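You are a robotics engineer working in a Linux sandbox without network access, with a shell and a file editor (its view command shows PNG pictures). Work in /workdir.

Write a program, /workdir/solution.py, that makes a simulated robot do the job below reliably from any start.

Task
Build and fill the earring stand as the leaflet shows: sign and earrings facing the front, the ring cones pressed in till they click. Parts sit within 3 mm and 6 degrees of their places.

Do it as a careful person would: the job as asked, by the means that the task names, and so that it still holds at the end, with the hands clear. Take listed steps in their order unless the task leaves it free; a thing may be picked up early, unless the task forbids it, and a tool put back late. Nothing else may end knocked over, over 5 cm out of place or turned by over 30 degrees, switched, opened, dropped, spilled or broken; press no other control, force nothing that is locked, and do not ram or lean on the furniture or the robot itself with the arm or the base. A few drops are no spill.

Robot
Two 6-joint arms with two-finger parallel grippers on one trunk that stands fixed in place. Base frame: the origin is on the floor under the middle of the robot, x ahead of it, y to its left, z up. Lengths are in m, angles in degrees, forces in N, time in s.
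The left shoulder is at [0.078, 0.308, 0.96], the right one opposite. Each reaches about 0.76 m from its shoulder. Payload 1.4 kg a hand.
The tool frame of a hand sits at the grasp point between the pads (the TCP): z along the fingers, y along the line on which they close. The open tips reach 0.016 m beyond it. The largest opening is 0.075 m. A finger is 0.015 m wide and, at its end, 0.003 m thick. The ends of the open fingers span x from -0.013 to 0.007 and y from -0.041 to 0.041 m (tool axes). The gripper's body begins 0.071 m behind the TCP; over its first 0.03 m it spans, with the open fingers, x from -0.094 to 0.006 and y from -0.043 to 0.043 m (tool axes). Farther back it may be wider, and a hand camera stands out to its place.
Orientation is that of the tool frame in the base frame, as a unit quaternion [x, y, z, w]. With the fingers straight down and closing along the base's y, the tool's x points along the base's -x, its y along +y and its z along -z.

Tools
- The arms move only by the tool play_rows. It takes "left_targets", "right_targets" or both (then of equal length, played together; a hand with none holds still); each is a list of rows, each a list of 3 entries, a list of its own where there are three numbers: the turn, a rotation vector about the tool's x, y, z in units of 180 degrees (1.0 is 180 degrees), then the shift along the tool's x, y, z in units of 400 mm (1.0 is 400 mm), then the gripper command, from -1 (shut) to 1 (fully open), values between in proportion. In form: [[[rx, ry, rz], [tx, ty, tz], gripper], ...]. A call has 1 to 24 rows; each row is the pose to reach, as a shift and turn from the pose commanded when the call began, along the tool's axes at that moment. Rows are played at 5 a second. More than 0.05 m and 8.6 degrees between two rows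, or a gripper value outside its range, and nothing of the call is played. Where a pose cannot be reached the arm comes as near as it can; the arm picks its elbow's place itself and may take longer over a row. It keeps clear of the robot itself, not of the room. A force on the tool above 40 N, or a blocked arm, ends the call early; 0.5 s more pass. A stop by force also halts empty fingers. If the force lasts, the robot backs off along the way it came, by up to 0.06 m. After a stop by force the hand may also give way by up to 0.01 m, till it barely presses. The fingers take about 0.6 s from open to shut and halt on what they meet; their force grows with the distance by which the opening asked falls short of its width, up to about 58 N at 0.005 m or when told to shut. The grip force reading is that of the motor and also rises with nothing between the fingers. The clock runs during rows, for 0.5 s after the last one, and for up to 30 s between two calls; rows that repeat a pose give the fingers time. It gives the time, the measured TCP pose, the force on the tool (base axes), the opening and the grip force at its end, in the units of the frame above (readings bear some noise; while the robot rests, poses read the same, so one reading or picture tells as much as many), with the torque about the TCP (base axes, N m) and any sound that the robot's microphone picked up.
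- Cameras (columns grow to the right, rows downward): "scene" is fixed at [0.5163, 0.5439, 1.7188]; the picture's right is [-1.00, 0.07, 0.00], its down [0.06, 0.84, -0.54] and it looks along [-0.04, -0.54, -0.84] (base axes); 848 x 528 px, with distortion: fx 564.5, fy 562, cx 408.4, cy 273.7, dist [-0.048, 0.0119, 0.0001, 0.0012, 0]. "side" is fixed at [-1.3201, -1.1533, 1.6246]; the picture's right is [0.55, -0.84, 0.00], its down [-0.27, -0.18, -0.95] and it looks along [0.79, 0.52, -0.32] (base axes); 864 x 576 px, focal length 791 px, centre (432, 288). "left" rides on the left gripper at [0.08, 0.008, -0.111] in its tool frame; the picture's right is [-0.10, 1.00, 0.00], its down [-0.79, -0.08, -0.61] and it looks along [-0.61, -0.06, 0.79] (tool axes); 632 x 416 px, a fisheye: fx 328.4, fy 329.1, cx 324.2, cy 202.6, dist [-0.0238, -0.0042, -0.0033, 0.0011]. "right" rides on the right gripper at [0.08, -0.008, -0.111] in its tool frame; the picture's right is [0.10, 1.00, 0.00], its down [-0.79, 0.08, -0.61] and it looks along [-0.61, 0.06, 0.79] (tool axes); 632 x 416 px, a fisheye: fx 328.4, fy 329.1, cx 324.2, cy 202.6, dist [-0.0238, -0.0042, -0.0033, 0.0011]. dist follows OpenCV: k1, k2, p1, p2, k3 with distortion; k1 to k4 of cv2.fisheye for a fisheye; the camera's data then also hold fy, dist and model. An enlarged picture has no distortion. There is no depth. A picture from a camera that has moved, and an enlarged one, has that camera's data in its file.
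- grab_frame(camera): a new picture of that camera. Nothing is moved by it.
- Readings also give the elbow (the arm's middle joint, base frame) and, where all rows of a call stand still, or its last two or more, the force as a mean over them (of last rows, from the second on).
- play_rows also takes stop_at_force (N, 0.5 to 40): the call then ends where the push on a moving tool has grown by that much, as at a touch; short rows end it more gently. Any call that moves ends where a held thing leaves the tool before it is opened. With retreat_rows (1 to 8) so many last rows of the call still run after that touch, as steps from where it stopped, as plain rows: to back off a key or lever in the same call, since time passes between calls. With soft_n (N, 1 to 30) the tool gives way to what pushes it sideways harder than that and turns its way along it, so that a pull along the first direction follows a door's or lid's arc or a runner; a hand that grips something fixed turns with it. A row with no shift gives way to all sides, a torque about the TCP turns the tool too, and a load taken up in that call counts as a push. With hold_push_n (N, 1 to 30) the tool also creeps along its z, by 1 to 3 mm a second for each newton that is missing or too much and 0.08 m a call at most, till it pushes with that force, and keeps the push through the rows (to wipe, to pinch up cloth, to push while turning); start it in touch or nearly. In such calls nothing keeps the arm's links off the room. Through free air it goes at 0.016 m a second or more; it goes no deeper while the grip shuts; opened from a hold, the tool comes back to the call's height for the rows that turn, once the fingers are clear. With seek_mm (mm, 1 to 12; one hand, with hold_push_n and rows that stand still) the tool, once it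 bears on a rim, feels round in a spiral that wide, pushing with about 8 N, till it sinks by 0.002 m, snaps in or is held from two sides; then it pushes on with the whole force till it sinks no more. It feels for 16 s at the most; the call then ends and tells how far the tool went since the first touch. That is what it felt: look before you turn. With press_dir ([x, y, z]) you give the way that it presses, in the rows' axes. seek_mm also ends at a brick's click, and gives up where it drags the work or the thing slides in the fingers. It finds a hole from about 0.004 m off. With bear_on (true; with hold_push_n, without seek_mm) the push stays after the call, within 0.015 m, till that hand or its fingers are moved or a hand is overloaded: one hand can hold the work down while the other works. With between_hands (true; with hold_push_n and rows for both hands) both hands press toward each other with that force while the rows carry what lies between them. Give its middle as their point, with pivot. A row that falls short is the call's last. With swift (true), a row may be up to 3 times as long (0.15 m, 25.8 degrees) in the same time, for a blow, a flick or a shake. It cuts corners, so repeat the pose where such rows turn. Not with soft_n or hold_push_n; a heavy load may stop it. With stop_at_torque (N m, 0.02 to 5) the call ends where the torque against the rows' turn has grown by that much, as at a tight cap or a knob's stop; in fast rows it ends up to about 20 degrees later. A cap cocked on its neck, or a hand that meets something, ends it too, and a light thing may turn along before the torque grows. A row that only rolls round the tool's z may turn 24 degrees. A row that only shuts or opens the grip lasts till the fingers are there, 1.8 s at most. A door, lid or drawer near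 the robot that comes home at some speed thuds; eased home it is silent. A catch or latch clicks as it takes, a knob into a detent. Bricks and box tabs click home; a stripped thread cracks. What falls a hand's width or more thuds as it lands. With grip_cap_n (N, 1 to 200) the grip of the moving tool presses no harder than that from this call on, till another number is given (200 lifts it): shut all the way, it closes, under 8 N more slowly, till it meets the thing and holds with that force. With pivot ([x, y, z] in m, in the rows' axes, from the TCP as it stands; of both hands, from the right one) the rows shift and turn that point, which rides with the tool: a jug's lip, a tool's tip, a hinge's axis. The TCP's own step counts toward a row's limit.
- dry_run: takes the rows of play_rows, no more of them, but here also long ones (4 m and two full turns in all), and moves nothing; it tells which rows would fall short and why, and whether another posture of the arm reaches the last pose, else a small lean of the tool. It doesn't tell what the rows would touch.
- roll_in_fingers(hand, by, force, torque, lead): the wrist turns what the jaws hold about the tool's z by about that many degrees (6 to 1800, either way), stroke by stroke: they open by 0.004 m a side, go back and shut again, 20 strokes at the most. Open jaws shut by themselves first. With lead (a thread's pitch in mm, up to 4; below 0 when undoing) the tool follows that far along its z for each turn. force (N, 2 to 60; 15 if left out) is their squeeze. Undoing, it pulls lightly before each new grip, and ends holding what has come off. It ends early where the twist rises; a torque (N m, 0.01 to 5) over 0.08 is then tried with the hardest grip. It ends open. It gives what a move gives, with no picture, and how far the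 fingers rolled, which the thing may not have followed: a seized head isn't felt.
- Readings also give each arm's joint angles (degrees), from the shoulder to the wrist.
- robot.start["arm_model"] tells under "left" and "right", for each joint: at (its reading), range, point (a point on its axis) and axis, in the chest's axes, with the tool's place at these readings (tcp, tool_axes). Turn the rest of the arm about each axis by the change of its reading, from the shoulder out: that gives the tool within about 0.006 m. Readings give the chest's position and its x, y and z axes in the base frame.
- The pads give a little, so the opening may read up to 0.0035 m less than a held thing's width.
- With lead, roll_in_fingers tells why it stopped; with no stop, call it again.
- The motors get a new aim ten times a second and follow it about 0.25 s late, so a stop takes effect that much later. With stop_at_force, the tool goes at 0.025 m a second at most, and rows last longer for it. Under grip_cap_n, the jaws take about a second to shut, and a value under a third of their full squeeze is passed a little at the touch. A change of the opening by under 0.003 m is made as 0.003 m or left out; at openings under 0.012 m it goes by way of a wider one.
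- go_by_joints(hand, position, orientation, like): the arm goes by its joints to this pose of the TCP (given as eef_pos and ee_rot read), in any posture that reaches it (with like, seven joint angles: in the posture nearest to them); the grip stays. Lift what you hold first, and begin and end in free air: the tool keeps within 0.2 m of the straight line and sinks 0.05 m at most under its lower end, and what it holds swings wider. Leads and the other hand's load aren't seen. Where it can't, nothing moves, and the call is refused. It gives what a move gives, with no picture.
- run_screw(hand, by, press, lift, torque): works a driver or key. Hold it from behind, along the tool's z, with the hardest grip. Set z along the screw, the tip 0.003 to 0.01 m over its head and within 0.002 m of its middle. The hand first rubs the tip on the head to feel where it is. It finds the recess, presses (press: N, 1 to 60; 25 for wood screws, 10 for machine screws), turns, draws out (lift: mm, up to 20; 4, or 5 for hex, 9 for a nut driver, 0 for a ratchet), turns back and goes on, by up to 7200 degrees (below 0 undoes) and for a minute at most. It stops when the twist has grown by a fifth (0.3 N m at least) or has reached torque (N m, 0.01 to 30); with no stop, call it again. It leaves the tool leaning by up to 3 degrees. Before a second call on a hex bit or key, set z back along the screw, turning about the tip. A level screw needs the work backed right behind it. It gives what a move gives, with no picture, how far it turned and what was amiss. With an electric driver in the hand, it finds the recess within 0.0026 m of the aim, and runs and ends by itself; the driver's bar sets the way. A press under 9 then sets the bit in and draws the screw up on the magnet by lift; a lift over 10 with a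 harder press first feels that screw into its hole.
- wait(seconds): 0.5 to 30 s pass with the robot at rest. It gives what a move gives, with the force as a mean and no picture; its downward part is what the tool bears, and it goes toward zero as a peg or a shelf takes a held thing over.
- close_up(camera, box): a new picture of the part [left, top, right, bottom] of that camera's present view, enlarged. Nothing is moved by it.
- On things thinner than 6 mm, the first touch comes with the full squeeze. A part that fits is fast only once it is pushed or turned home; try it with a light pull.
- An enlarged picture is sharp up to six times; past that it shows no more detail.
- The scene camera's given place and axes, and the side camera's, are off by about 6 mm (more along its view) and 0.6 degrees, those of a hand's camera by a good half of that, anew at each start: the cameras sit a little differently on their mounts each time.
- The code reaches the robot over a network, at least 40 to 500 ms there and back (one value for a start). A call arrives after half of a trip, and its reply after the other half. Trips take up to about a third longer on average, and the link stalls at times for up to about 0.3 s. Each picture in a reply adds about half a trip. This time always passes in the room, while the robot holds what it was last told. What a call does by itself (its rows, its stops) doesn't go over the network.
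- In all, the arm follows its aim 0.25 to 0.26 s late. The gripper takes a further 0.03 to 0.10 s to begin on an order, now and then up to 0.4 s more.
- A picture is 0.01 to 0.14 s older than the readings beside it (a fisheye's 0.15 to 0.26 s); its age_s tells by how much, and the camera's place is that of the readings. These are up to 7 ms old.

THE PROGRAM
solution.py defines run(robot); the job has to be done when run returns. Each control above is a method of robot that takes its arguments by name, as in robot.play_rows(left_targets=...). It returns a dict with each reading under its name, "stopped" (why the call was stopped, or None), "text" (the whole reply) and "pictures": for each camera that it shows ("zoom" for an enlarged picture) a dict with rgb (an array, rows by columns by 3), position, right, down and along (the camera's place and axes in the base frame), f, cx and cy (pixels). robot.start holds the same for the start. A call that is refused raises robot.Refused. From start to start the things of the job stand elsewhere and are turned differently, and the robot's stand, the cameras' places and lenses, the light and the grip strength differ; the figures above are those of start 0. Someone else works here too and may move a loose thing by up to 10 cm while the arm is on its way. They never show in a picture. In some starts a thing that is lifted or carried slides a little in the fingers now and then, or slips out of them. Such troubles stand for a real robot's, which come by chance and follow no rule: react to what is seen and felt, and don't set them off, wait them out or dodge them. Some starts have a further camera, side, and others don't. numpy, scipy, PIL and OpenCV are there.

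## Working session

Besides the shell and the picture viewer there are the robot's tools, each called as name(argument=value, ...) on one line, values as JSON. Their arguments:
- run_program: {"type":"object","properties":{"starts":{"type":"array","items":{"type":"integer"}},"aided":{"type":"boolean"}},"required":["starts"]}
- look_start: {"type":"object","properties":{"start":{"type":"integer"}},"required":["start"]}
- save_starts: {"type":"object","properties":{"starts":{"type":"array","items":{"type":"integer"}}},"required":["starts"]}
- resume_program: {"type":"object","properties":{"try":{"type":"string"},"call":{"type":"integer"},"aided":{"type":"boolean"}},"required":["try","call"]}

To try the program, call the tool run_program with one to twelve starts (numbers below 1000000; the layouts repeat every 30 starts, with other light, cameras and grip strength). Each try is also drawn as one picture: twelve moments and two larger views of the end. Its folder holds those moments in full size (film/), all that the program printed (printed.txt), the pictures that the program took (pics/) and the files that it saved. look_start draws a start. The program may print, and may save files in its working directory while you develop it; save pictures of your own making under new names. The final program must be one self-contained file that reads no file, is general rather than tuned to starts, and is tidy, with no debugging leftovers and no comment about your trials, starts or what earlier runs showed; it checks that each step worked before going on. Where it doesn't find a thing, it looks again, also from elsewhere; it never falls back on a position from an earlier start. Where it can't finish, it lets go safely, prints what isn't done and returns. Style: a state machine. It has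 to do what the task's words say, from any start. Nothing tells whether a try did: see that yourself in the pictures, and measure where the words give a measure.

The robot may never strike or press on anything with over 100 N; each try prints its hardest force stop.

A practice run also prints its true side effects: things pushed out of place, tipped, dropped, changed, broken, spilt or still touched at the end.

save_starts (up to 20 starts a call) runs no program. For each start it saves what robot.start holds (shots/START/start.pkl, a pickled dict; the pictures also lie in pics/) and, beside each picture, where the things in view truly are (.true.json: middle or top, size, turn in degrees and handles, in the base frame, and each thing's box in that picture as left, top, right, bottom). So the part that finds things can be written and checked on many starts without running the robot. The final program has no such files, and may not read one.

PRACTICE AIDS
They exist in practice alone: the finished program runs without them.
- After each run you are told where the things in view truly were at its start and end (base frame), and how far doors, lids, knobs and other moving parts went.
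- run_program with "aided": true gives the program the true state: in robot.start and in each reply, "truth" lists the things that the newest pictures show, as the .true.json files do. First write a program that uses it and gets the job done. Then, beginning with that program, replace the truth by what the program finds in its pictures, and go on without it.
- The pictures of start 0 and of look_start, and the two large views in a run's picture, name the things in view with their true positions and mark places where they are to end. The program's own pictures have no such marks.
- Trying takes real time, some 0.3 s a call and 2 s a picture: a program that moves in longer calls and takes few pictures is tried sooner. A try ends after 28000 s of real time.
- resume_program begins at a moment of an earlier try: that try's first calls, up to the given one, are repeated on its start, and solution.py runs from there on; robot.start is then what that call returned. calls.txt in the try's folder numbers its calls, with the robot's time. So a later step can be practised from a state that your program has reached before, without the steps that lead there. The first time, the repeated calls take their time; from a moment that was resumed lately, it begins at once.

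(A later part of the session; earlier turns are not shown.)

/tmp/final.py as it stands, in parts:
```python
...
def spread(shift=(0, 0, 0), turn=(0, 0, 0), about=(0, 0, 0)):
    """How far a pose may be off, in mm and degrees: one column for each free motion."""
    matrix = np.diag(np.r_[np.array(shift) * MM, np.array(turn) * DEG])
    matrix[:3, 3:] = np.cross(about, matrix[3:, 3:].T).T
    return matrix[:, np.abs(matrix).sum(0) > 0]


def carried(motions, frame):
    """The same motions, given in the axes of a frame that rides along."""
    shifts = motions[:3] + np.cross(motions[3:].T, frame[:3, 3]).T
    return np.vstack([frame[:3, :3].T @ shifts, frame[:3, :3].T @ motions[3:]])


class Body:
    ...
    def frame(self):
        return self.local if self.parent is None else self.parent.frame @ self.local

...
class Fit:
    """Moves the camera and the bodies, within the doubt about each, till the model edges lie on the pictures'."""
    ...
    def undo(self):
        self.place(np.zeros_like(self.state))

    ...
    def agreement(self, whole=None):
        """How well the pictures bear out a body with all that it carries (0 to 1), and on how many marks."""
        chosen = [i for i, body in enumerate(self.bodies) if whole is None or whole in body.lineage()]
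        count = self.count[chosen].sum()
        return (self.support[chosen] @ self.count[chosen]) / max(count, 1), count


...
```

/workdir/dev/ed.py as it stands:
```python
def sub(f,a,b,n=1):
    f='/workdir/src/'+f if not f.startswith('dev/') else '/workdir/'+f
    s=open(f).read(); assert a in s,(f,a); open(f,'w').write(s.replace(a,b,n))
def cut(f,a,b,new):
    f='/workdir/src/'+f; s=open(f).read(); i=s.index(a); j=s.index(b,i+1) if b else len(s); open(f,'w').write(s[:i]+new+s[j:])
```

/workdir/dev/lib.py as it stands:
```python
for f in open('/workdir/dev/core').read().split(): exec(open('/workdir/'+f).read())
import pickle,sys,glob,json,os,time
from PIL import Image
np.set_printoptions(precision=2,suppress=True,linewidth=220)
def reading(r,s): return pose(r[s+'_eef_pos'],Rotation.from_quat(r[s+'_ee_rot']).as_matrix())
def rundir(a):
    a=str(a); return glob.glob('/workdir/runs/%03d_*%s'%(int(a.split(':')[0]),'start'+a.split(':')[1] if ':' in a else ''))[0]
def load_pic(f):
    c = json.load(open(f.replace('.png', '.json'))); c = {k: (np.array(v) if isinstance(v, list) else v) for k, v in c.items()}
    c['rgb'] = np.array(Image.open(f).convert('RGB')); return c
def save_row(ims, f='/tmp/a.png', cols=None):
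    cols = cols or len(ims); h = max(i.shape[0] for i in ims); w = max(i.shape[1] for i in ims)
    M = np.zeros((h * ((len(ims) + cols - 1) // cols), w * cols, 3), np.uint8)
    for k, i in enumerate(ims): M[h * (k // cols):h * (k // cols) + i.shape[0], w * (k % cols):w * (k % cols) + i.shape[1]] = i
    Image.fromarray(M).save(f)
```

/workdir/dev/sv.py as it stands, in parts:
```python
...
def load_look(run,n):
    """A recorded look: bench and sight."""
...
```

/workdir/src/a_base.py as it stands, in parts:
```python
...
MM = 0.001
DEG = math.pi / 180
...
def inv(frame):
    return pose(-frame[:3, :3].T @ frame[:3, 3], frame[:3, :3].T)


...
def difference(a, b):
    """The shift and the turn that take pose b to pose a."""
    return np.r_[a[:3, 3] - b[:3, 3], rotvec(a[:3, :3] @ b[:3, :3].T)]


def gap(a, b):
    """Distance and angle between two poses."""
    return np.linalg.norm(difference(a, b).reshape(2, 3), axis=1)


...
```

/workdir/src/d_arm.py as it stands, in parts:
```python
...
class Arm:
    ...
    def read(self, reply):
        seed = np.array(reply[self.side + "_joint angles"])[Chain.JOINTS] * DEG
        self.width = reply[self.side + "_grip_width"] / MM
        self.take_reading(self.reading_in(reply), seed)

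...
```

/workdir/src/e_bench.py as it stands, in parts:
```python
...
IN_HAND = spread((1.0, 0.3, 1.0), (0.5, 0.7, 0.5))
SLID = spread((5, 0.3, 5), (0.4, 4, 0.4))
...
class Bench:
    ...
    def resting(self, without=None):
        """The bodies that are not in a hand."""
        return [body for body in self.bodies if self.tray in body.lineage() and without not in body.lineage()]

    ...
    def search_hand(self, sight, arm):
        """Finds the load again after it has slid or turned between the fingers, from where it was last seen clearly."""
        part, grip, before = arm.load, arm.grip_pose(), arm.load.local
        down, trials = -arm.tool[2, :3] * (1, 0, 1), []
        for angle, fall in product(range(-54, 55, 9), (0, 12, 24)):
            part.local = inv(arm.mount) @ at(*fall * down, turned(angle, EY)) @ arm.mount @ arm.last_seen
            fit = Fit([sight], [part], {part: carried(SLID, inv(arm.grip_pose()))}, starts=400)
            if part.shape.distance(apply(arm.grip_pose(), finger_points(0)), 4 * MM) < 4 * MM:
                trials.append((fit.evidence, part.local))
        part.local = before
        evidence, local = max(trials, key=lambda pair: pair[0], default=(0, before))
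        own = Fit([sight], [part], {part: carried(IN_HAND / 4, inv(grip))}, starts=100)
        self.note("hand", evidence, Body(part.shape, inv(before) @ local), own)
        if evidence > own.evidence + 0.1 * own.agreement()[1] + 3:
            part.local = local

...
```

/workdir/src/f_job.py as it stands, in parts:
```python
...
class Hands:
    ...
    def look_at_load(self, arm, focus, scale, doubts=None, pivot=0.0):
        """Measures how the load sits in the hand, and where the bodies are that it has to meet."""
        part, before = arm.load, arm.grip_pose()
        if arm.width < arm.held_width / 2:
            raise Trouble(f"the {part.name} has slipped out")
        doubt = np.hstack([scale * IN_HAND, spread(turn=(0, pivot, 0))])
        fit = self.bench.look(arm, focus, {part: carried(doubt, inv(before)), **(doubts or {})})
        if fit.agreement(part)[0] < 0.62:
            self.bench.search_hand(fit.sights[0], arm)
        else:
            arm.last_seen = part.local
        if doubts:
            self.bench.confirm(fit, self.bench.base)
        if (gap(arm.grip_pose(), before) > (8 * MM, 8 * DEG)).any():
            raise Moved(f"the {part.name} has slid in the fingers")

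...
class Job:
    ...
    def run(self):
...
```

```bash
cd /workdir; cat src/d_arm.py; sed -n 280,310p src/e_bench.py
```

```text
# ---------------------------------------------------------------- arms


class Arm:
    """Moves one hand to true poses, and learns from its camera how far the joints' readings are off."""

    SWING = np.array([1.1, 0, 0, 0, 1.2, 1.2]) * DEG
    STIFFNESS = np.array([80, 80, 80, 10, 10, 10])
    BACKLASH = np.array([0.25, 0.08, 0.08, 0.1, 0.15, 0.15]) * DEG

    def __init__(self, robot, side):
        start = robot.start
        self.robot, self.side = robot, side
        self.chain = Chain(start["arm_model"][side], pose(start["chest position"], np.array(start["chest axes"]).T))
        self.camera = Body(None, np.eye(4))
        self.sights = np.zeros((0, 12))
        self.kernel_inverse = np.zeros((0, 0))
        self.mount = self.built_mount = inv(self.reading_in(start)) @ View(start["pictures"][side]).frame
        self.read(start)
        self.command, self.slack, self.astray = self.angles, np.zeros(6), False
        self.opening = 75.0
        self.load, self.held_width, self.last_seen = None, 0.0, None
        self.heard = ""
        self.grey = None

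    @property
    def tool(self):
        return self.camera.local @ inv(self.mount)

    @property
    def body(self):
        return Body(hand_shape(round(self.width)), inv(self.mount), self.camera)

    def reading_in(self, reply):
        return pose(reply[self.side + "_eef_pos"], Rotation.from_quat(reply[self.side + "_ee_rot"]).as_matrix())

    def read(self, reply):
        seed = np.array(reply[self.side + "_joint angles"])[Chain.JOINTS] * DEG
        self.width = reply[self.side + "_grip_width"] / MM
        self.take_reading(self.reading_in(reply), seed)

    def take_reading(self, reading, seed):
        self.angles = self.chain.solve(reading, seed)
        self.camera.local = self.chain.forward(self.angles + self.offset(self.angles)) @ self.mount

    @staticmethod
    def kernel(a, b):
        """How alike the joints' errors are in two postures."""
        squares = (((a[:, None] - b) / DEG * [1, 1, 0.7, 0.6, 0.6, 0.3]) ** 2).sum(2)
        return (1.8 ** 2 + 0.6 ** 2 * np.exp(-squares / (2 * 25 ** 2)) + 0.15 ** 2 * np.exp(-squares / 32)) * DEG ** 2

    def offset(self, angles):
        return (self.kernel(angles[None], self.sights[:, :6]) @ self.kernel_inverse @ self.sights[:, 6:])[0]

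    def camera_doubt(self):
        here, likeness = self.angles[None], self.kernel(self.angles[None], self.sights[:, :6])
        variance = (self.kernel(here, here) - likeness @ self.kernel_inverse @ likeness.T)[0, 0]
        tool, jacobian = self.chain.jacobian(self.angles)
        motions = carried(np.kron(np.eye(2), tool[:3, :3].T) @ jacobian, self.mount)
        return motions * np.sqrt(variance + self.BACKLASH ** 2)

    def learn(self):
        """Takes the camera's fitted place as a measure of the joints' errors in this posture."""
        sight = np.r_[self.angles, self.chain.solve(self.tool, self.angles) - self.angles]
        distinct = np.abs(self.sights[:, :6] - self.angles).max(1) > 1.5 * DEG
        self.sights = np.vstack([self.sights[distinct][-80:], sight])
        postures = self.sights[:, :6]
        self.kernel_inverse = np.linalg.inv(self.kernel(postures, postures) + (0.1 * DEG) ** 2 * np.eye(len(postures)))

    def pictures(self, focus=None, size=240):
        """The hand camera's picture, and an enlarged part of it around a point."""
        wide = View(self.robot.grab_frame(camera=self.side)["pictures"][self.side])
        self.take_reading(wide.frame @ inv(self.built_mount), self.angles)
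        if focus is None:
            return [wide]
        corner = np.clip(wide.project(apply(inv(self.camera.frame), focus)) - size / 2, 0, wide.size - 1 - size)
        box = [int(value) for value in np.r_[corner, corner + size]]
        return [wide, View(self.robot.close_up(camera=self.side, box=box)["pictures"]["zoom"])]

    def find_mount(self, views):
        """Finds where the camera truly sits, from the open fingers in its pictures."""
        camera, fingers = Body(None, self.built_mount), Body(finger_outlines(self.width), np.eye(4))
        doubts = {camera: spread((3, 3, 3.5), (0.3, 0.3, 0.3))}
        fit = Fit([Sight(views, camera, no_screen)], [fingers], doubts, starts=800)
        if fit.agreement()[0] > 0.4:
            self.camera.local = self.tool @ camera.local
            self.mount = camera.local

    def posture(self, tool):
        """The joint readings at which the tool would truly be at this pose, and their margin in degrees."""
        angles = self.chain.posture(tool)
        if gap(self.chain.forward(angles), tool)[0] > MM:
            return angles, -90.0
        angles = angles - self.offset(angles)
        return angles, self.chain.margin(angles) / DEG

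    def drive(self, tool):
        """The joint command for a true pose near the present one."""
        angles = self.chain.solve(tool, self.angles)
        if gap(self.chain.forward(angles), tool)[0] > 10 * MM:
            raise Trouble(f"a pose is out of the {self.side} arm's reach")
        return angles - self.offset(angles) + self.slack

    def play(self, commands, opening=None, strict=True, **options):
        """Plays joint commands, one to a row."""
        self.opening = self.opening if opening is None else float(np.clip(opening, 0, 75))
        low, high = self.chain.limits + np.array([[1.0], [-1.0]]) * DEG
        path = [self.command]
        for command in np.clip(commands, low, high):
            steps = gap(self.chain.forward(path[-1]), self.chain.forward(command)) / (45 * MM, 7.5 * DEG)
            path += list(np.linspace(path[-1], command, int(steps.max()) + 2)[1:])
        for first in range(1, len(path), 24):
            from_start = inv(self.chain.forward(self.command))
            moves = [from_start @ self.chain.forward(command) for command in path[first:first + 24]]
            rows = [[(rotvec(m) / math.pi).tolist(), (m[:3, 3] / 0.4).tolist(), self.opening / 37.5 - 1] for m in moves]
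            reply = self.robot.play_rows(**{self.side + "_targets": rows}, **options)
            self.read(reply)
            self.heard += str(reply.get("heard", ""))
            self.command = path[first + len(rows) - 1]
            if reply["stopped"] or "out of reach" in reply["text"]:
                self.command, self.astray = self.angles, True
                if "now the measured one" not in reply["text"]:
                    self.anchor()
                if not strict:
                    return
                raise Trouble(f"the {self.side} arm fell short: {reply['stopped'] or 'out of reach'}")

    def anchor(self):
        """A call that ends early leaves the robot's command in doubt; this gives it anew."""
        if self.astray:
            tool, joints = self.chain.forward(self.command), np.zeros(7)
            joints[Chain.JOINTS] = self.command / DEG
            with suppress(self.robot.Refused):
                self.read(self.robot.go_by_joints(hand=self.side, position=tool[:3, 3].tolist(), like=joints.tolist(),
                                                  orientation=Rotation.from_matrix(tool[:3, :3]).as_quat().tolist()))
                self.astray = False

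    def set_grip(self, opening, force=200):
        self.play([self.command] * 4, opening, grip_cap_n=force)

    def slide(self, tool, step=4.0):
        """A straight move, in steps of so many millimetres."""
        start = self.tool
        distance, angle = gap(start, tool)
        count = int(max(distance / MM, 2 * angle / DEG) / step) + 2
        self.play([self.drive(blend(start, tool, share)) for share in np.linspace(0, 1, count)[1:]])

    def land(self, tool, height=12.0):
        """Comes down onto a pose; each joint arrives from the same side every time, so that it repeats well."""
        above = self.drive(raised(tool, height))
        swing = [above + share * self.SWING for share in (0, 0, 1, 1, 1, 0.7, 0.45, 0.25, 0.1, 0)]
        self.play(swing + [self.drive(raised(tool, z)) for z in np.r_[np.linspace(height, 0, 9)[1:], 0]])

    def correct(self, aimed, gain=1.0, limit=3.0):
        """Allows for how far the tool has ended from the aimed pose."""
        error = np.linalg.solve(self.chain.jacobian(self.angles)[1], difference(self.tool, aimed))
        self.slack = np.clip(self.slack - gain * error, -limit * DEG, limit * DEG)

    def yielding(self, angles, point, force):
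        """How far the soft joints give way when the hand pushes at a point with a force."""
        tool, jacobian = self.chain.jacobian(angles)
        return jacobian.T @ np.r_[force, np.cross(point - tool[:3, 3], force)] / self.STIFFNESS

    def push(self, frame, point, force, rows, strict=True):
        """Leads the load toward a pose, in which it would push with a point of it and a force (N)."""
        tool = frame @ self.grip_pose()
        command = self.drive(tool) + self.yielding(self.chain.solve(tool, self.angles), apply(frame, point), force)
        self.play(list(np.linspace(self.command, command, rows + 1)[1:]) + [command], strict=strict)

    def relax(self):
        """Stops pressing on whatever the hand or its load touches."""
        self.play(np.linspace(self.command, self.angles, 4)[1:])

    def hold(self, part, grip):
        """Takes a part on: the fingers have centred it, but along them it sits where the hand happened to be."""
        off = inv(part.frame @ grip) @ self.tool
        grip = grip @ pose(off[:3, 3] * [1, 0, 1], rot(rotvec(off) * EY))
        self.load = part
        part.parent, part.local = self.camera, inv(grip @ self.mount)
        self.held_width, self.last_seen = self.width, part.local

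    def grip_pose(self):
        """The tool's pose in the frame of the part that it holds."""
        return inv(self.mount @ self.load.local)
        """The height, in the tray's frame, of the level surface under all of the points; None if there is none."""
        x, y, _ = (apply(inv(self.tray.frame), points) / MM).T
        if x.min() > -204 and x.max() < 119 and np.abs(y).max() < 397:
            return 0.0
        if x.min() > -225 and x.max() < 150 and np.abs(y).min() > 410 and np.abs(y).max() < 510:
            return -TRAY_HEIGHT
        return None

    def free_places(self, part, keep_off):
        """Places where a part can stand clear of all else and of a body, the handiest ones first."""
        places = []
        for x, y, yaw in np.ndindex(10, 41, 4):
            place = self.tray.frame @ at(-190 + 15 * x, -500 + 25 * y, 0, turned(45 * yaw))
            points = apply(place, part.shape.points[::5])
            ground = self.ground(points)
            if ground is None or keep_off.shape.distance(apply(inv(keep_off.frame), points), 20 * MM) < 20 * MM:
                continue
            room = self.clearance(points * [1, 1, 0] + raised(place, ground + 29)[2, 3] * EZ, part, 30)
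            if room > 17 and all(gap(place, other)[0] > 60 * MM for other in self.shunned):
                reach = math.hypot(place[0, 3] - 0.36, (abs(place[1, 3]) - 0.25) / 2)
                places.append((min(yaw, 4 - yaw) + 60 / room + 15 * reach, raised(place, ground)))
        return sorted(places, key=lambda pair: pair[0])[:60]

    def free_stock(self, part):
        """The empty slots or holes in the stock that take a part just as its seat does."""
        kin = [other for other in self.cheeks + self.cones + self.cards if other.kind is part.kind]
        places = [self.tray.frame @ other.berths[0][1] for other in kin]
        taken = [other.frame for other in kin if other is not part]
        return [place for place in places if all(gap(place, frame)[0] > 15 * MM for frame in taken)]

    def spots_for(self, arm):
```

```bash
cd /workdir; cat dev/t_piv.py; cat dev/drops.py; cat dev/inhand.py; cat src/dev.py; cat dev/e11.py
```

```text
exec(open('/workdir/dev/sv.py').read())
run=sys.argv[1]
for n in map(int,sys.argv[2:]):
    b,s=load_look(run,n); L=pickle.load(open(rundir(run)+'/look%03d.pkl'%n,'rb'))
    name,fr=[(p[0],p[1]) for p in L['parts'] if p[3]][0]; part=[p for p in b.parts if np.allclose(p.frame,fr)][0]
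    tool=L['camera']@inv(L['mount']); grip=inv(fr)@tool; out=[]
    for sc,piv in ((0.1,0),(0.4,0.3),(0.4,1),(0.4,2),(0.4,4),(None,None)):
        doubt=np.hstack([sc*IN_HAND,spread(turn=(0,piv,0))]) if sc else SLID
        f=Fit([s],[part],{part:carried(doubt,inv(grip))},b.resting(part),starts=1500)
        d=difference(inv(tool)@part.frame@grip,np.eye(4))
        out.append('%.2f ev%.0f (%.1f %.1f|%.1f)'%(f.agreement(part)[0],f.evidence,d[0]/MM,d[2]/MM,d[4]/DEG)); f.undo()
    print(n,name,' '.join(out))
# looks at a held part whose agreement fell
import re,glob,sys,pickle
for d in sorted(glob.glob('/workdir/runs/%03d_*'%int(sys.argv[1]))):
    best=0; held=None; n=0
    for l in open(d+'/log.txt'):
        if re.search(r'\] +grip \d',l): best=0
        m=re.search(r'look(\d+) [lr] \S+ cam \S+ \S+ (ring cone|\w+) (\d\.\d+)/(\d+) moved',l)
        if m:
            L=pickle.load(open(d+'/look%s.pkl'%m[1],'rb'))
            if not any(p[3] and p[0]==m[2] for p in L['parts']): continue
            s=float(m[3]); n+=1
            if s<best-float(sys.argv[2]) and s>=0.62: print(d[-3:],m[1],m[2],s,best,m[4])
            best=max(best,s)
    print('#',d[-3:],n)
# true centre of the nearest named thing in the read tool frame: RUN:START side name a b
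exec(open('/workdir/dev/lib.py').read())
log=pickle.load(open(rundir(sys.argv[1])+'/log.pkl','rb')); s=sys.argv[2]; last=None
for i in range(int(sys.argv[4]),int(sys.argv[5])+1):
    n,k,r=log[i]
    if s+'_eef_pos' in r: last=r
    if 'truth' not in r or last is None: continue
    T=reading(last,s); c=[t for t in r['truth'] if sys.argv[3] in t['name']]
    if not c: continue
    t=min(c,key=lambda t:np.linalg.norm(np.array(t['centre'])-T[:3,3]))
    print(i,n[:4],(apply(inv(T),t['centre'])/MM).round(),'yaw',t['yaw'],'tilt',t['tilt'],'w %.1f'%(last[s+'_grip_width']*1000),'lean %.0f'%(math.acos(-T[2,2])/DEG))


import pickle, time, traceback
from PIL import Image
np.set_printoptions(precision=2, suppress=True, linewidth=200)
class Rec:
    """Development wrapper: logs every call and reply."""
    def __init__(self, robot):
        self._r = robot; self.start = robot.start; self.Refused = robot.Refused
        self.log = [('start', {}, self._slim(robot.start))]
    def _slim(self, r):
        d = {k: v for k, v in r.items() if k != 'pictures'}
        d['pictures'] = {c: {k: v for k, v in p.items() if k != 'rgb'} for c, p in r.get('pictures', {}).items()}
        return d
    def __getattr__(self, name):
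        f = getattr(self._r, name)
        def g(**kw):
            r = f(**kw)
            self.log.append((name, kw, self._slim(r)))
            return r
        return g
    def save(self):
        pickle.dump(self.log, open('log.pkl', 'wb'))
LOG = []; LOOKS = [0]; REC = [None]
def dlog(*a):
    LOG.append('[%d] ' % (len(REC[0].log) - 1) + ' '.join(str(x) for x in a)); open('log.txt', 'a').write(LOG[-1] + '\n')
def draw_fit(fit, scale=1.0):
    out = []; k = 0
    for m in fit.marks:
        im = np.clip(255 * (m.view.rgb / 255) ** 0.7, 0, 255).astype(np.uint8)
        n = len(m.edge); w = fit.weight[0][k:k + n]; p = m.pixels + m.normal * (fit.target[0] - fit.miss)[k:k + n, None]; k += n
        for q, ww in zip(p, w):
            cv2.circle(im, tuple((q * 16).astype(int).tolist()), 16, (0, 255, 0) if ww > 0.25 else (255, 0, 255), -1, cv2.LINE_AA, 4)
        out.append(im)
    h = max(i.shape[0] for i in out)
    return np.hstack([np.pad(i, ((0, h - i.shape[0]), (0, 0), (0, 0))) for i in out])
_bs = Fit.best_step
def best_step(self, *a):
    step = _bs(self, *a); self.weight, self.target = self.match(step[None], 1.2); self.miss = self.target[0] - self.slope @ step; return step
Fit.best_step = best_step
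_fs = Bench.fit_sight
def fit_sight(self, *a):
    r = _fs(self, *a); self.fit = r[1]; return r
Bench.fit_sight = fit_sight
_look = Bench.look
def look(self, arm, focus, doubts=None, *a, **kw):
    before = arm.tool; t = time.process_time(); was = {b: b.local for b in doubts or {}}
    try: return _look(self, arm, focus, doubts, *a, **kw)
    finally:
        LOOKS[0] += 1; f = self.fit
        Image.fromarray(draw_fit(f)).save('look%03d.jpg' % LOOKS[0], quality=88)
        pickle.dump(dict(views=[{k: v for k, v in vars(x).items() if k not in ('rgb', 'tone')} for x in f.sights[0].views], call=len(REC[0].log) - 1, camera=arm.camera.frame, mount=arm.mount, width=arm.width,
            tray=self.tray.frame, parts=[(p.name, p.frame, p.colour, p is arm.load) for p in self.parts]), open('look%03d.pkl' % LOOKS[0], 'wb'))
        dlog('     look%03d' % LOOKS[0], arm.side[0], '%.2f/%d' % f.agreement(), 'cam %.1f %.1f' % tuple(gap(arm.tool, before) / (MM, DEG)),
             ' '.join('%s %.2f/%d moved %.1f %.1f' % (getattr(b, 'name', 'tray'), *f.agreement(b), *(gap(b.local, was[b]) / (MM, DEG))) for b in was), '%.1fs' % (time.process_time() - t))
Bench.look = look
def bnote(self, what, value, body, fit):
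    fr = body.frame
    dlog('      ~' + what, getattr(body, 'name', ''), '%.2f' % value, (apply(fr, np.mean(body.shape.bounds, 0)) / MM).round(), (rotvec(fr) / DEG).round(), '' if fit is None else '%.2f/%d ev %.0f' % (*fit.agreement(), fit.evidence))
Bench.note = bnote
Hands.note = lambda self, what, error: dlog('  ', what, (error[:3] / MM).round(1), (error[3:] / DEG).round(1))
def run(robot):
    robot = REC[0] = Rec(robot)
    try: experiment(robot)
    except Exception:
        dlog(traceback.format_exc()); print(traceback.format_exc().strip().split("\n")[-1][-200:])
        robot.wait(seconds=1.0); robot.grab_frame(camera='scene'); robot.grab_frame(camera='left'); robot.grab_frame(camera='right')
    robot.save()
def true_near(part):
    tr=[r for n,k,r in REC[0].log if 'truth' in r][-1]['truth']; c=apply(part.frame,np.mean(part.shape.bounds,0))
    if not tr: return None
    t=min(tr,key=lambda t:np.linalg.norm(np.array(t['centre'])-c)); return t['name'],t['centre'],t['yaw'],t.get('tilt')
Job.PATIENCE=5
def experiment(robot):
    job=Job(robot); job.run(); dlog('END',[s.name for s in job.seats if not s.part]); dlog([c.colour for c in job.bench.cards])
```

```bash
cd /workdir; python3 dev/drops.py 038 0.09; sed -n 130,277p src/c_vision.py
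```

```text
212 119 card 0.79 0.91 33
212 141 ring cone 0.78 0.9 61
212 143 ring cone 0.75 0.9 62
# 212 83
218 017 rail 0.73 0.86 111
# 218 88
234 069 sign 0.68 0.84 236
234 070 sign 0.7 0.84 245
234 071 sign 0.68 0.84 231
234 072 sign 0.7 0.84 248
234 073 sign 0.73 0.84 257
234 074 sign 0.74 0.84 258
234 075 sign 0.73 0.84 258
234 076 sign 0.7 0.84 244
234 077 sign 0.66 0.84 243
234 078 sign 0.69 0.84 251
234 079 sign 0.68 0.84 244
234 080 sign 0.72 0.84 257
234 081 sign 0.73 0.84 259
234 082 sign 0.7 0.84 227
234 088 card 0.69 0.88 108
234 163 ring cone 0.74 0.86 66
# 234 99
# 235 86
236 132 card 0.79 0.89 42
236 163 ring cone 0.75 0.9 62
# 236 95
237 044 cheek 0.66 0.76 177
237 087 sign 0.71 0.82 245
237 088 sign 0.72 0.82 247
237 110 card 0.82 0.91 77
# 237 94
# 238 94
239 164 ring cone 0.79 0.89 60
# 239 95
# 240 72
241 168 ring cone 0.79 0.89 57
241 172 ring cone 0.69 0.89 61
# 241 101
242 126 card 0.8 0.91 58
# 242 88
243 136 card 0.75 0.91 104
243 137 card 0.82 0.91 102
243 140 card 0.82 0.92 52
243 163 ring cone 0.74 0.9 66
# 243 93
            owners.append(np.full(len(edges), index))
        ends, owners, dark = np.concatenate(ends), np.concatenate(owners), np.concatenate(dark)
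        rays = ends - eye
        rays /= np.linalg.norm(rays, axis=2, keepdims=True)
        lengths = np.linalg.norm(rays[:, 0] - rays[:, 1], axis=1) * view.focal[0]
        counts = np.where(lengths > 4, np.maximum(1, lengths // pitch), 0).astype(int)
        edge = np.repeat(np.arange(len(ends)), counts)
        share = (np.arange(len(edge)) - np.repeat(np.cumsum(counts) - counts, counts) + 0.5) / counts[edge]
        points = ends[edge, 0] + share[:, None] * (ends[edge, 1] - ends[edge, 0])
        seen = apply(to_camera, points)
        keep = view.shows(seen) & ~sight.screen(seen)
        edge, points = edge[keep], points[keep]
        keep = np.ones(len(edge), bool)
        for index, body in enumerate([*bodies, *blockers]):
            tested = keep & ((owners[edge] != index) | body.shape.hides_itself)
            keep[tested] = ~hidden(points[tested], eye, body)
        self.edge, self.points = edge[keep], points[keep]
        self.owner = owners[self.edge]
        along = (ends[self.edge, 1] - ends[self.edge, 0]) @ to_camera[:3, :3].T
        seen = apply(to_camera, self.points)
        self.pixels = view.project(seen)
        slope = np.stack([view.project(seen + 1e-5 * axis) - self.pixels for axis in np.eye(3)], -1) / 1e-5
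        self.tangent = np.einsum("nij,nj->ni", slope, along)
        self.tangent /= np.linalg.norm(self.tangent, axis=1, keepdims=True) + 1e-12
        self.normal = self.tangent[:, ::-1] * [1, -1]
        self.gain = np.einsum("ni,nij->nj", self.normal, slope) @ to_camera[:3, :3]
        self.polarity = np.sign(np.einsum("ni,ni->n", self.gain, dark[self.edge]))
        crowd = np.bincount(self.edge, minlength=1)[self.edge]
        self.say = np.sqrt(12 / (4 + crowd))
        self.leeway = np.hypot(1.1, 0.3 * MM * np.linalg.norm(self.gain, axis=1))
        self.noise = np.sqrt(0.5 ** 2 + crowd * (0.12 ** 2 + (0.1 * MM) ** 2 * (self.gain ** 2).sum(1)))

    def slopes(self, node, doubt, bodies):
        """How the marks move across their edges with each free motion of one node."""
        moved = np.array([node in body.lineage() for body in bodies], float) - (node in self.camera.lineage())
        frame = node.frame
        gain = self.gain @ frame[:3, :3]
        arms = apply(inv(frame), self.points)
        return moved[self.owner, None] * (np.hstack([gain, np.cross(arms, gain)]) @ doubt)

    def search(self, reach):
        """Offsets and strengths of the sharpest colour steps within reach of each mark."""
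        radius = int(reach.max()) + 4
        steps = np.arange(-radius, radius + 1)
        grid = (self.pixels[:, None, None] + steps[None, :, None, None] * self.normal[:, None, None]
                + np.linspace(-2.4, 2.4, 5)[None, None, :, None] * self.tangent[:, None, None])
        profile = self.view.sample(self.view.tone, grid).mean(2)
        change = np.gradient(profile, axis=1)
        light = change.mean(2)
        strength = np.sqrt(light ** 2 + 1.5 * ((change - light[..., None]) ** 2).mean(2))
        strength *= np.where(light * self.polarity[:, None] > 0, 0.15, 1.0)
        left, middle, right = strength[:, 2:-4], strength[:, 3:-3], strength[:, 4:-2]
        sharp = (middle - 0.8 * np.minimum(strength[:, :-6], strength[:, 6:])) / profile[:, 3:-3].mean(2) - 0.003
        offsets = steps[3:-3] + 0.5 * (left - right) / np.minimum(left - 2 * middle + right, -1e-9)
        peak = (middle > left) & (middle >= right) & (sharp > 0) & (np.abs(steps[3:-3]) <= reach[:, None])
        value = np.where(peak, sharp / (np.abs(sharp) + 0.02), 0)
        best = np.argsort(-value * np.exp(-0.5 * (steps[3:-3] / reach[:, None]) ** 2), axis=1)[:, :self.CANDIDATES]
        return np.take_along_axis(np.where(peak, offsets, 0), best, 1), np.take_along_axis(value, best, 1)


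class Fit:
    """Moves the camera and the bodies, within the doubt about each, till the model edges lie on the pictures'."""

    def __init__(self, sights, bodies, doubts, blockers=(), rounds=3, starts=1500):
        self.sights, self.bodies, self.doubts, self.blockers = sights, bodies, doubts, blockers
        self.columns = np.cumsum([0] + [doubt.shape[1] for doubt in doubts.values()])
        self.before = [node.local for node in doubts]
        self.state = np.zeros(self.columns[-1])
        self.random = np.random.default_rng(0)
        self.support = np.zeros(len(bodies))
        self.count = np.zeros(len(bodies), int)
        self.evidence = 0.0
        for index in range(rounds):
            if not self.improve(0.3 ** index, starts if index == 0 else starts // 8, index == rounds - 1):
                break

    def improve(self, share, starts, last):
        self.marks = [Marks(view, sight, self.bodies, 8 if last else 14, self.blockers)
                      for sight in self.sights for view in sight.views]
        self.marks = [marks for marks in self.marks if len(marks.edge)]
        if not self.marks:
            return False
        slopes = [np.hstack([marks.slopes(*pair, self.bodies) for pair in self.doubts.items()]) for marks in self.marks]
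        reach = [np.clip(3 * share * np.linalg.norm(slope, axis=1), 5, 90) for slope in slopes]
        found = [marks.search(limit) for marks, limit in zip(self.marks, reach)]
        self.offsets, self.values = (np.concatenate(part).astype(np.float32) for part in zip(*found))
        self.slope, reach = np.concatenate(slopes), np.concatenate(reach)
        self.noise = np.concatenate([marks.noise for marks in self.marks])
        step = self.best_step(share, starts, reach)
        self.place(self.state + step)
        owner = np.concatenate([marks.owner for marks in self.marks])
        self.count = np.bincount(owner, minlength=len(self.bodies))
        near = self.match(step[None], np.concatenate([marks.leeway for marks in self.marks]))[0][0]
        self.support = np.bincount(owner, near, len(self.bodies)) / np.maximum(self.count, 1)
        self.evidence = (near - 0.4) @ np.concatenate([marks.say for marks in self.marks])
        return True

    def match(self, steps, width, rows=slice(None)):
        """For each trial step: every mark's best picture edge, as a weight and an offset."""
        offsets = self.offsets[rows]
        miss = (offsets - (steps @ self.slope[rows].T).astype(np.float32)[..., None]) / np.reshape(width, (-1, 1))
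        weights = self.values[rows] * np.exp(-0.5 * miss ** 2)
        best = weights.argmax(2)
        return weights.max(2), offsets[np.arange(len(offsets)), best]

    def merit(self, steps, width, rows=slice(None)):
        worth = self.noise[rows] ** -0.5
        agreement = self.match(steps, width, rows)[0] @ worth * (self.noise ** -0.5).sum() / worth.sum()
        return agreement - 0.5 * ((self.state + steps) ** 2).sum(1)

    def best_step(self, share, starts, reach):
        """Tries many poses, lets the most promising ones settle on the edges, and keeps the best."""
        rows = self.random.permutation(len(reach))[:350]
        steps = share * self.random.standard_normal((starts, len(self.state)))
        steps[0] = 0
        ranks = np.argsort(-self.merit(steps, np.maximum(reach[rows] / 12, 1.5), rows))
        steps = steps[np.r_[0, ranks[:max(4, starts // 60)]]]
        for scale in (8, 8, 12, 12, 18, 25, 35, 50, 100, 100):
            steps = self.settle(steps, np.maximum(reach / scale, 1.3))
        steps = steps[[self.merit(steps, 1.3).argmax()]]
        for _ in range(4):
            steps = self.settle(steps, 1.0)
        return steps[0]

    def settle(self, steps, width):
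        weights, targets = self.match(steps, width)
        weights = weights / (self.noise ** 2 + (np.asarray(width) - 1.0) ** 2)
        weighted = weights[:, None, :] * self.slope.T
        matrices = weighted @ self.slope + np.eye(len(self.state))
        return np.linalg.solve(matrices, weighted @ targets[..., None] - self.state[:, None])[..., 0]

    def place(self, state):
        self.state = state
        for (node, doubt), local, first in zip(self.doubts.items(), self.before, self.columns):
            node.local = nudged(local, doubt @ state[first:first + doubt.shape[1]])

    def undo(self):
        self.place(np.zeros_like(self.state))

    @property
    def convincing(self):
        return self.agreement()[0] > 0.5 or self.evidence > 80

    def agreement(self, whole=None):
        """How well the pictures bear out a body with all that it carries (0 to 1), and on how many marks."""
        chosen = [i for i, body in enumerate(self.bodies) if whole is None or whole in body.lineage()]
        count = self.count[chosen].sum()
        return (self.support[chosen] @ self.count[chosen]) / max(count, 1), count
```

```bash
cd /workdir; cat dev/sv.py; cat > dev/t_drop.py <<'E'
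exec(open('/workdir/dev/sv.py').read())
import subprocess
for l in subprocess.run('python3 dev/drops.py %s 0.09'%sys.argv[1],shell=True,capture_output=True,text=True).stdout.splitlines():
    if l[0]=='#': continue
    w=l.split(); run='%d:%s'%(int(sys.argv[1]),w[0]); n=int(w[1])
    b,s=load_look(run,n); L=pickle.load(open(rundir(run)+'/look%03d.pkl'%n,'rb'))
    name,fr=[(p[0],p[1]) for p in L['parts'] if p[3]][0]; part=[p for p in b.parts if np.allclose(p.frame,fr)][0]
    tool=L['camera']@inv(L['mount']); grip=inv(fr)@tool; out=[]
    for doubt in (IN_HAND/4, np.hstack([IN_HAND*0.4,spread(turn=(0,4,0))]), SLID):
        f=Fit([s],[part],{part:carried(doubt,inv(grip))},b.resting(part),starts=800)
        d=difference(inv(tool)@part.frame@grip,np.eye(4))
        out.append('%.2f/%d ev%.0f (%.1f %.1f|%.1f)'%(*f.agreement(part),f.evidence,d[0]/MM,d[2]/MM,d[4]/DEG)); f.undo()
    print(w[0],n,name,'   '.join(out))
E
python3 dev/t_drop.py 38
```

```text
exec(open('/workdir/dev/lib.py').read())
def load_survey(s,run=24):
    d=pickle.load(open(rundir('%d:%d'%(run,s))+'/survey.pkl','rb')); out=[]
    for (vs,cam),mount in zip(d['sights'],d['mounts']):
        views=[]
        for v in vs:
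            x=View.__new__(View); vars(x).update(v); x.rgb=x.rgb.astype(np.float32); x.tone=cv2.GaussianBlur(x.rgb,(0,0),0.7)+20; views.append(x)
        out.append(Sight(views,Body(None,cam),hand_screen(inv(mount),75)))
    b=Bench(d['tray'],[]); return b,[x._replace(grey=b.grey_in(x)) for x in out]
def true_rails(s):
    T={}
    for f in glob.glob(f'/workdir/shots/{s%30}/pics/*.true.json'):
        d=json.load(open(f))
        for t in (d if isinstance(d,list) else d.get('things',d)): T[(t['name'],tuple(np.round(t['centre'],3)))]=t
    sign=[k for k in T if 'sign' in k[0]]; o=np.array(sign[0][1])+[0.002,-0.355,0]; o[2]=0.752
    return [((np.array(k[1])-o)*1000,t['yaw'],t.get('tilt') or 0) for k,t in T.items() if 'rail' in k[0]]

def load_look(run,n):
    """A recorded look: bench and sight."""
    d=rundir(run); L=pickle.load(open(d+'/look%03d.pkl'%n,'rb')); log=pickle.load(open(d+'/log.pkl','rb'))
    k=sum(len(r['pictures']) for _,_,r in log[1:L['call']+1]); files=sorted((f for f in glob.glob(d+'/pics/*.png') if not os.path.basename(f).startswith('000')),key=lambda f:int(os.path.basename(f).split('_')[0]))
    views=[View(load_pic(f)) for f in files[k-len(L['views']):k]]
    b=Bench(L['tray'],[]); pool=[b.base,b.sign]+b.cheeks+b.cones+b.cards+b.rails
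    for name,frame,colour,held in L['parts']:
        p=next(p for p in pool if p.name==name); pool.remove(p); p.rest_on(b.tray,frame); p.colour=colour
    b.lost=pool
    s=Sight(views,Body(None,L['camera']),hand_screen(inv(L['mount']),L['width']))
    return b,s
212 119 card 0.78/33 ev13 (0.0 -0.0|0.0)   0.79/33 ev13 (0.0 -0.0|0.0)   0.78/33 ev13 (0.1 -0.1|-0.2)
212 141 ring cone 0.78/61 ev28 (0.0 -0.1|0.0)   0.78/61 ev28 (0.0 -0.1|0.7)   0.79/61 ev29 (0.1 -0.4|0.7)
212 143 ring cone 0.76/63 ev27 (-0.0 0.1|0.0)   0.76/63 ev27 (-0.1 0.2|0.5)   0.78/63 ev28 (-0.4 0.8|0.7)
218 17 rail 0.73/111 ev31 (-0.0 0.0|0.0)   0.73/111 ev31 (-0.0 0.0|0.0)   0.73/111 ev31 (-0.2 0.3|-0.1)
234 69 sign 0.69/239 ev45 (0.0 0.0|-0.0)   0.79/226 ev65 (0.2 0.4|-5.1)   0.80/231 ev67 (1.1 0.7|-3.7)
234 70 sign 0.70/245 ev50 (0.0 -0.0|-0.0)   0.81/236 ev70 (0.5 0.2|-4.0)   0.81/235 ev70 (0.9 0.6|-3.5)
234 71 sign 0.68/231 ev41 (0.0 -0.0|-0.0)   0.80/221 ev63 (0.2 0.2|-5.2)   0.79/224 ev62 (1.8 1.7|-2.7)
234 72 sign 0.70/250 ev53 (-0.0 -0.0|0.0)   0.70/250 ev53 (0.0 -0.0|-0.8)   0.81/236 ev72 (2.1 2.9|-2.6)
234 73 sign 0.74/255 ev63 (0.0 -0.0|0.0)   0.85/250 ev85 (0.5 0.0|-5.2)   0.85/247 ev84 (2.1 4.2|-2.5)
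234 74 sign 0.74/258 ev62 (0.0 -0.0|-0.0)   0.74/257 ev62 (0.0 -0.0|-0.0)   0.83/247 ev80 (2.0 4.5|-2.3)
234 75 sign 0.73/257 ev60 (0.0 -0.0|0.0)   0.73/260 ev63 (0.0 -0.0|-0.1)   0.83/246 ev79 (2.0 4.6|-2.3)
234 76 sign 0.70/243 ev48 (0.0 -0.0|-0.0)   0.80/232 ev69 (0.2 0.1|-4.2)   0.80/230 ev67 (0.5 1.0|-3.6)
234 77 sign 0.67/242 ev42 (-0.0 -0.0|0.0)   0.69/239 ev45 (0.0 0.0|-1.9)   0.80/229 ev66 (0.7 0.7|-4.9)
234 78 sign 0.70/249 ev51 (0.0 0.0|-0.0)   0.71/247 ev52 (0.0 -0.0|-1.5)   0.81/237 ev72 (0.4 0.6|-4.5)
234 79 sign 0.68/245 ev45 (-0.0 -0.0|0.0)   0.69/239 ev46 (0.0 -0.0|-1.3)   0.79/220 ev62 (1.6 2.7|-3.4)
234 80 sign 0.72/257 ev59 (0.0 -0.0|0.0)   0.84/251 ev83 (0.4 0.1|-5.5)   0.84/249 ev82 (2.4 4.0|-2.2)
234 81 sign 0.73/259 ev61 (0.0 -0.0|-0.0)   0.75/255 ev63 (0.1 -0.0|-0.9)   0.82/259 ev78 (2.7 1.0|-3.5)
234 82 sign 0.71/227 ev45 (0.0 0.0|-0.0)   0.81/224 ev66 (0.1 0.1|-4.0)   0.81/216 ev64 (0.5 1.1|-3.2)
234 88 card 0.87/109 ev43 (0.0 -0.1|0.0)   0.87/109 ev44 (0.1 -0.1|-0.1)   0.89/110 ev45 (1.6 -1.3|-2.8)
234 163 ring cone 0.75/66 ev25 (-0.1 0.1|0.0)   0.81/66 ev31 (-0.6 -0.2|4.6)   0.81/66 ev30 (-0.9 0.3|4.4)
236 132 card 0.79/42 ev15 (0.0 0.0|-0.0)   0.79/41 ev15 (0.0 0.0|-0.1)   0.79/41 ev15 (0.1 -0.0|-0.2)
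236 163 ring cone 0.75/63 ev26 (-0.0 0.1|0.0)   0.75/63 ev27 (-0.1 0.2|0.2)   0.72/43 ev13 (1.0 0.1|-0.9)
237 44 cheek 0.66/177 ev43 (0.0 0.1|0.0)   0.66/175 ev44 (0.0 0.3|0.1)   0.67/172 ev44 (-0.9 -0.3|-1.0)
237 87 sign 0.70/245 ev47 (0.6 0.2|-0.1)   0.84/237 ev77 (0.1 0.4|2.4)   0.84/238 ev77 (0.2 0.6|2.5)
237 88 sign 0.72/246 ev50 (0.0 -0.0|0.1)   0.84/235 ev75 (-0.0 0.4|2.3)   0.84/235 ev76 (0.0 0.7|2.4)
237 110 card 0.82/77 ev30 (0.0 -0.0|0.0)   0.82/77 ev30 (-0.1 -0.0|0.2)   0.82/77 ev30 (-0.3 0.2|0.7)
239 164 ring cone 0.78/60 ev25 (-0.0 0.0|0.0)   0.79/60 ev25 (-0.1 -0.0|0.6)   0.79/60 ev25 (-0.1 0.1|0.6)
241 168 ring cone 0.80/57 ev28 (-0.0 0.1|0.0)   0.81/57 ev28 (-0.1 0.2|-0.0)   0.82/56 ev29 (-0.6 1.1|-0.5)
241 172 ring cone 0.69/61 ev20 (-0.1 0.1|0.1)   0.74/63 ev24 (-0.3 -0.1|3.0)   0.75/63 ev24 (-0.4 0.1|3.1)
242 126 card 0.81/59 ev21 (0.1 -0.1|0.0)   0.81/59 ev22 (-0.0 -0.1|1.3)   0.82/59 ev22 (0.3 -0.4|0.1)
243 136 card 0.85/102 ev40 (0.0 0.3|-0.1)   0.89/102 ev42 (0.5 0.3|-1.5)   0.89/102 ev43 (0.9 0.1|-2.2)
243 137 card 0.82/102 ev37 (-0.0 -0.1|0.0)   0.82/102 ev37 (-0.0 -0.1|0.1)   0.82/102 ev37 (0.1 -0.2|-0.1)
243 140 card 0.82/52 ev20 (-0.0 -0.0|-0.0)   0.82/52 ev20 (-0.0 -0.0|-0.1)   0.82/52 ev19 (0.1 -0.1|-0.3)
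243 163 ring cone 0.74/66 ev26 (-0.0 0.0|0.0)   0.75/66 ev26 (-0.1 0.2|0.5)   0.76/67 ev27 (-0.5 0.8|0.6)
```

```bash
cd /workdir; cat > /tmp/e.py <<'E'
exec(open('/workdir/dev/ed.py').read())
sub('f_job.py','''        if fit.agreement(part)[0] < 0.62:
            self.bench.search_hand(fit.sights[0], arm)
        else:
            arm.last_seen = part.local
''','''        share = fit.agreement(part)[0]
        if share < max(0.62, arm.best_match - 0.09):
            self.bench.search_hand(fit.sights[0], arm)
        if share >= 0.62:
            arm.last_seen, arm.best_match = part.local, max(share, arm.best_match)
''')
sub('d_arm.py','''self.load, self.held_width, self.last_seen = None, 0.0, None''','''self.load, self.held_width, self.last_seen, self.best_match = None, 0.0, None, 0.0''')
sub('d_arm.py','''self.held_width, self.last_seen = self.width, part.local''','''self.held_width, self.last_seen, self.best_match = self.width, part.local, 0.0''')
sub('e_bench.py','''        if evidence > own.evidence + 0.1 * own.agreement()[1] + 3:
''','''        if evidence > own.evidence + min(0.1, 0.02 + gap(before, local) @ (3.0, 0.15)) * own.agreement()[1] + 3:
''')
E
python3 /tmp/e.py; grep -n "def gap" -A5 src/a_base.py; grep -n "def difference" -A5 src/a_base.py
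```

```text
76:def gap(a, b):
77-    """Distance and angle between two poses."""
78-    return np.linalg.norm(difference(a, b).reshape(2, 3), axis=1)
79-
80-
81-def hand_turn(yaw=0.0, lean=0.0, tip=0.0):
71:def difference(a, b):
72-    """The shift and the turn that take pose b to pose a."""
73-    return np.r_[a[:3, 3] - b[:3, 3], rotvec(a[:3, :3] @ b[:3, :3].T)]
74-
75-
76-def gap(a, b):
```

```bash
cd /workdir; cat > /tmp/e.py <<'E'
exec(open('/workdir/dev/ed.py').read())
sub('e_bench.py','''        if evidence > own.evidence + min(0.1, 0.02 + gap(before, local) @ (3.0, 0.15)) * own.agreement()[1] + 3:
''','''        margin = min(0.1, 0.02 + (gap(before, local) / (MM, DEG)).sum() / 350)
        if evidence > own.evidence + margin * own.agreement()[1] + 3:
''')
E
python3 /tmp/e.py; cat dev/seg.sh; dev/seg.sh 38 238 150 250 230
```

```text
#!/bin/bash
# seg.sh run start from to [width]
grep -v -E "~cand|~review${6:-| look}" /workdir/runs/$(printf %03d $1)_start$2/log.txt | awk -F'[][]' -v a=$3 -v b=$4 '/^\[/{p=($2>=a && $2<=b)} p' | cut -c1-${5:-250}
[164]    [-10.2  -1.3   6.5] [-9.3  0.2  5.7] [-8.4  1.   5.7] [-8.3  1.6  5.9] [-8.2  1.6  5.4] [-5.7  0.2  6.4] [1.  1.1 3.4] [1.4 1.3 3.4] [1.2 0.3 0.9] [-0.  -1.1  0.2]
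      pressed [ 1.6 -0.2  0.8] [-0.3 -0.9  0.3]
[169]    sits left cheek [ 0.2 -0.1  0. ] [ 0.1 -0.2  0.1]
[169]    ===== fit_in rail right [ 0.    0.5  -0.87] [461.7 -19.4 838.5] [ 0.  0. 21.]
[174]       ~nearby 78 rail 104.29 [ 329. -306.  763.] [-0.  0. -1.] 
[177]    hover [2.1 0.  0.9] [-0.2 -0.1  0.1]
[180]    hover [-0.8 -0.8 -0.4] [ 0.1  0.2 -0.2]
[182]    grip 15.1 [-0.3  1.2  0.1] [ 0.1 -0.2 -0.1]
[184]    lifted [-0.5  0.4 11. ] [ 0.1 -0.3 -0. ]
[194]    hover [-1.4  0.3 -0. ] [-0.1  0.2 -0.1]
[197]    hover [-1.6 -1.1 -2.9] [-0.2  0.  -0.3]
[200]    hover [ 0.2 -1.1  0.3] [ 0.2  0.1 -0. ]
[216]    [ 3.2 -4.3 10.2] [ 1.7 -2.9  9.9] [-0.4 -3.1  9.9] [-4.3 -3.9  5.4] [-2.4 -2.9  4.1] [-1.7  1.4  4.5] [-1.5  4.5  4.5] [-1.7 12.2  4.1] [-1.8 13.1  4.1] [-1.4 11.9  2.2] [0.4 6.4 2.3]
      pressed [1.5 3.8 2. ] [ 1.5  0.2 -0.2]
[225]    [3.4 0.7 1.6] [ 3.2 -4.   0.9] [ 3.1 -7.1  0.7] [ 1.7 -4.   0.7] [1.6 2.6 1.2]
      pressed [1.5 3.8 1.9] [ 1.5  0.2 -0. ]
[234]    [1.3 7.5 1.8] [1.  9.8 1.9] [ 1.1 11.5  2.3] [ 1.3 10.4  1.8] [2.7 4.4 1.4]
      pressed [1.5 4.5 1.9] [1.5 0.1 0. ]
[243]    [2.9 1.6 1.8] [ 2.6 -3.4  1.1] [ 2.5 -6.8  1.1] [ 1.9 -4.5  0.7] [0.5 1.9 0.9]
      pressed [1.2 2.9 2.2] [1.4 0.3 0.2]
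[243]    FAILED [0. 0. 0.] [0. 0. 0.]
```

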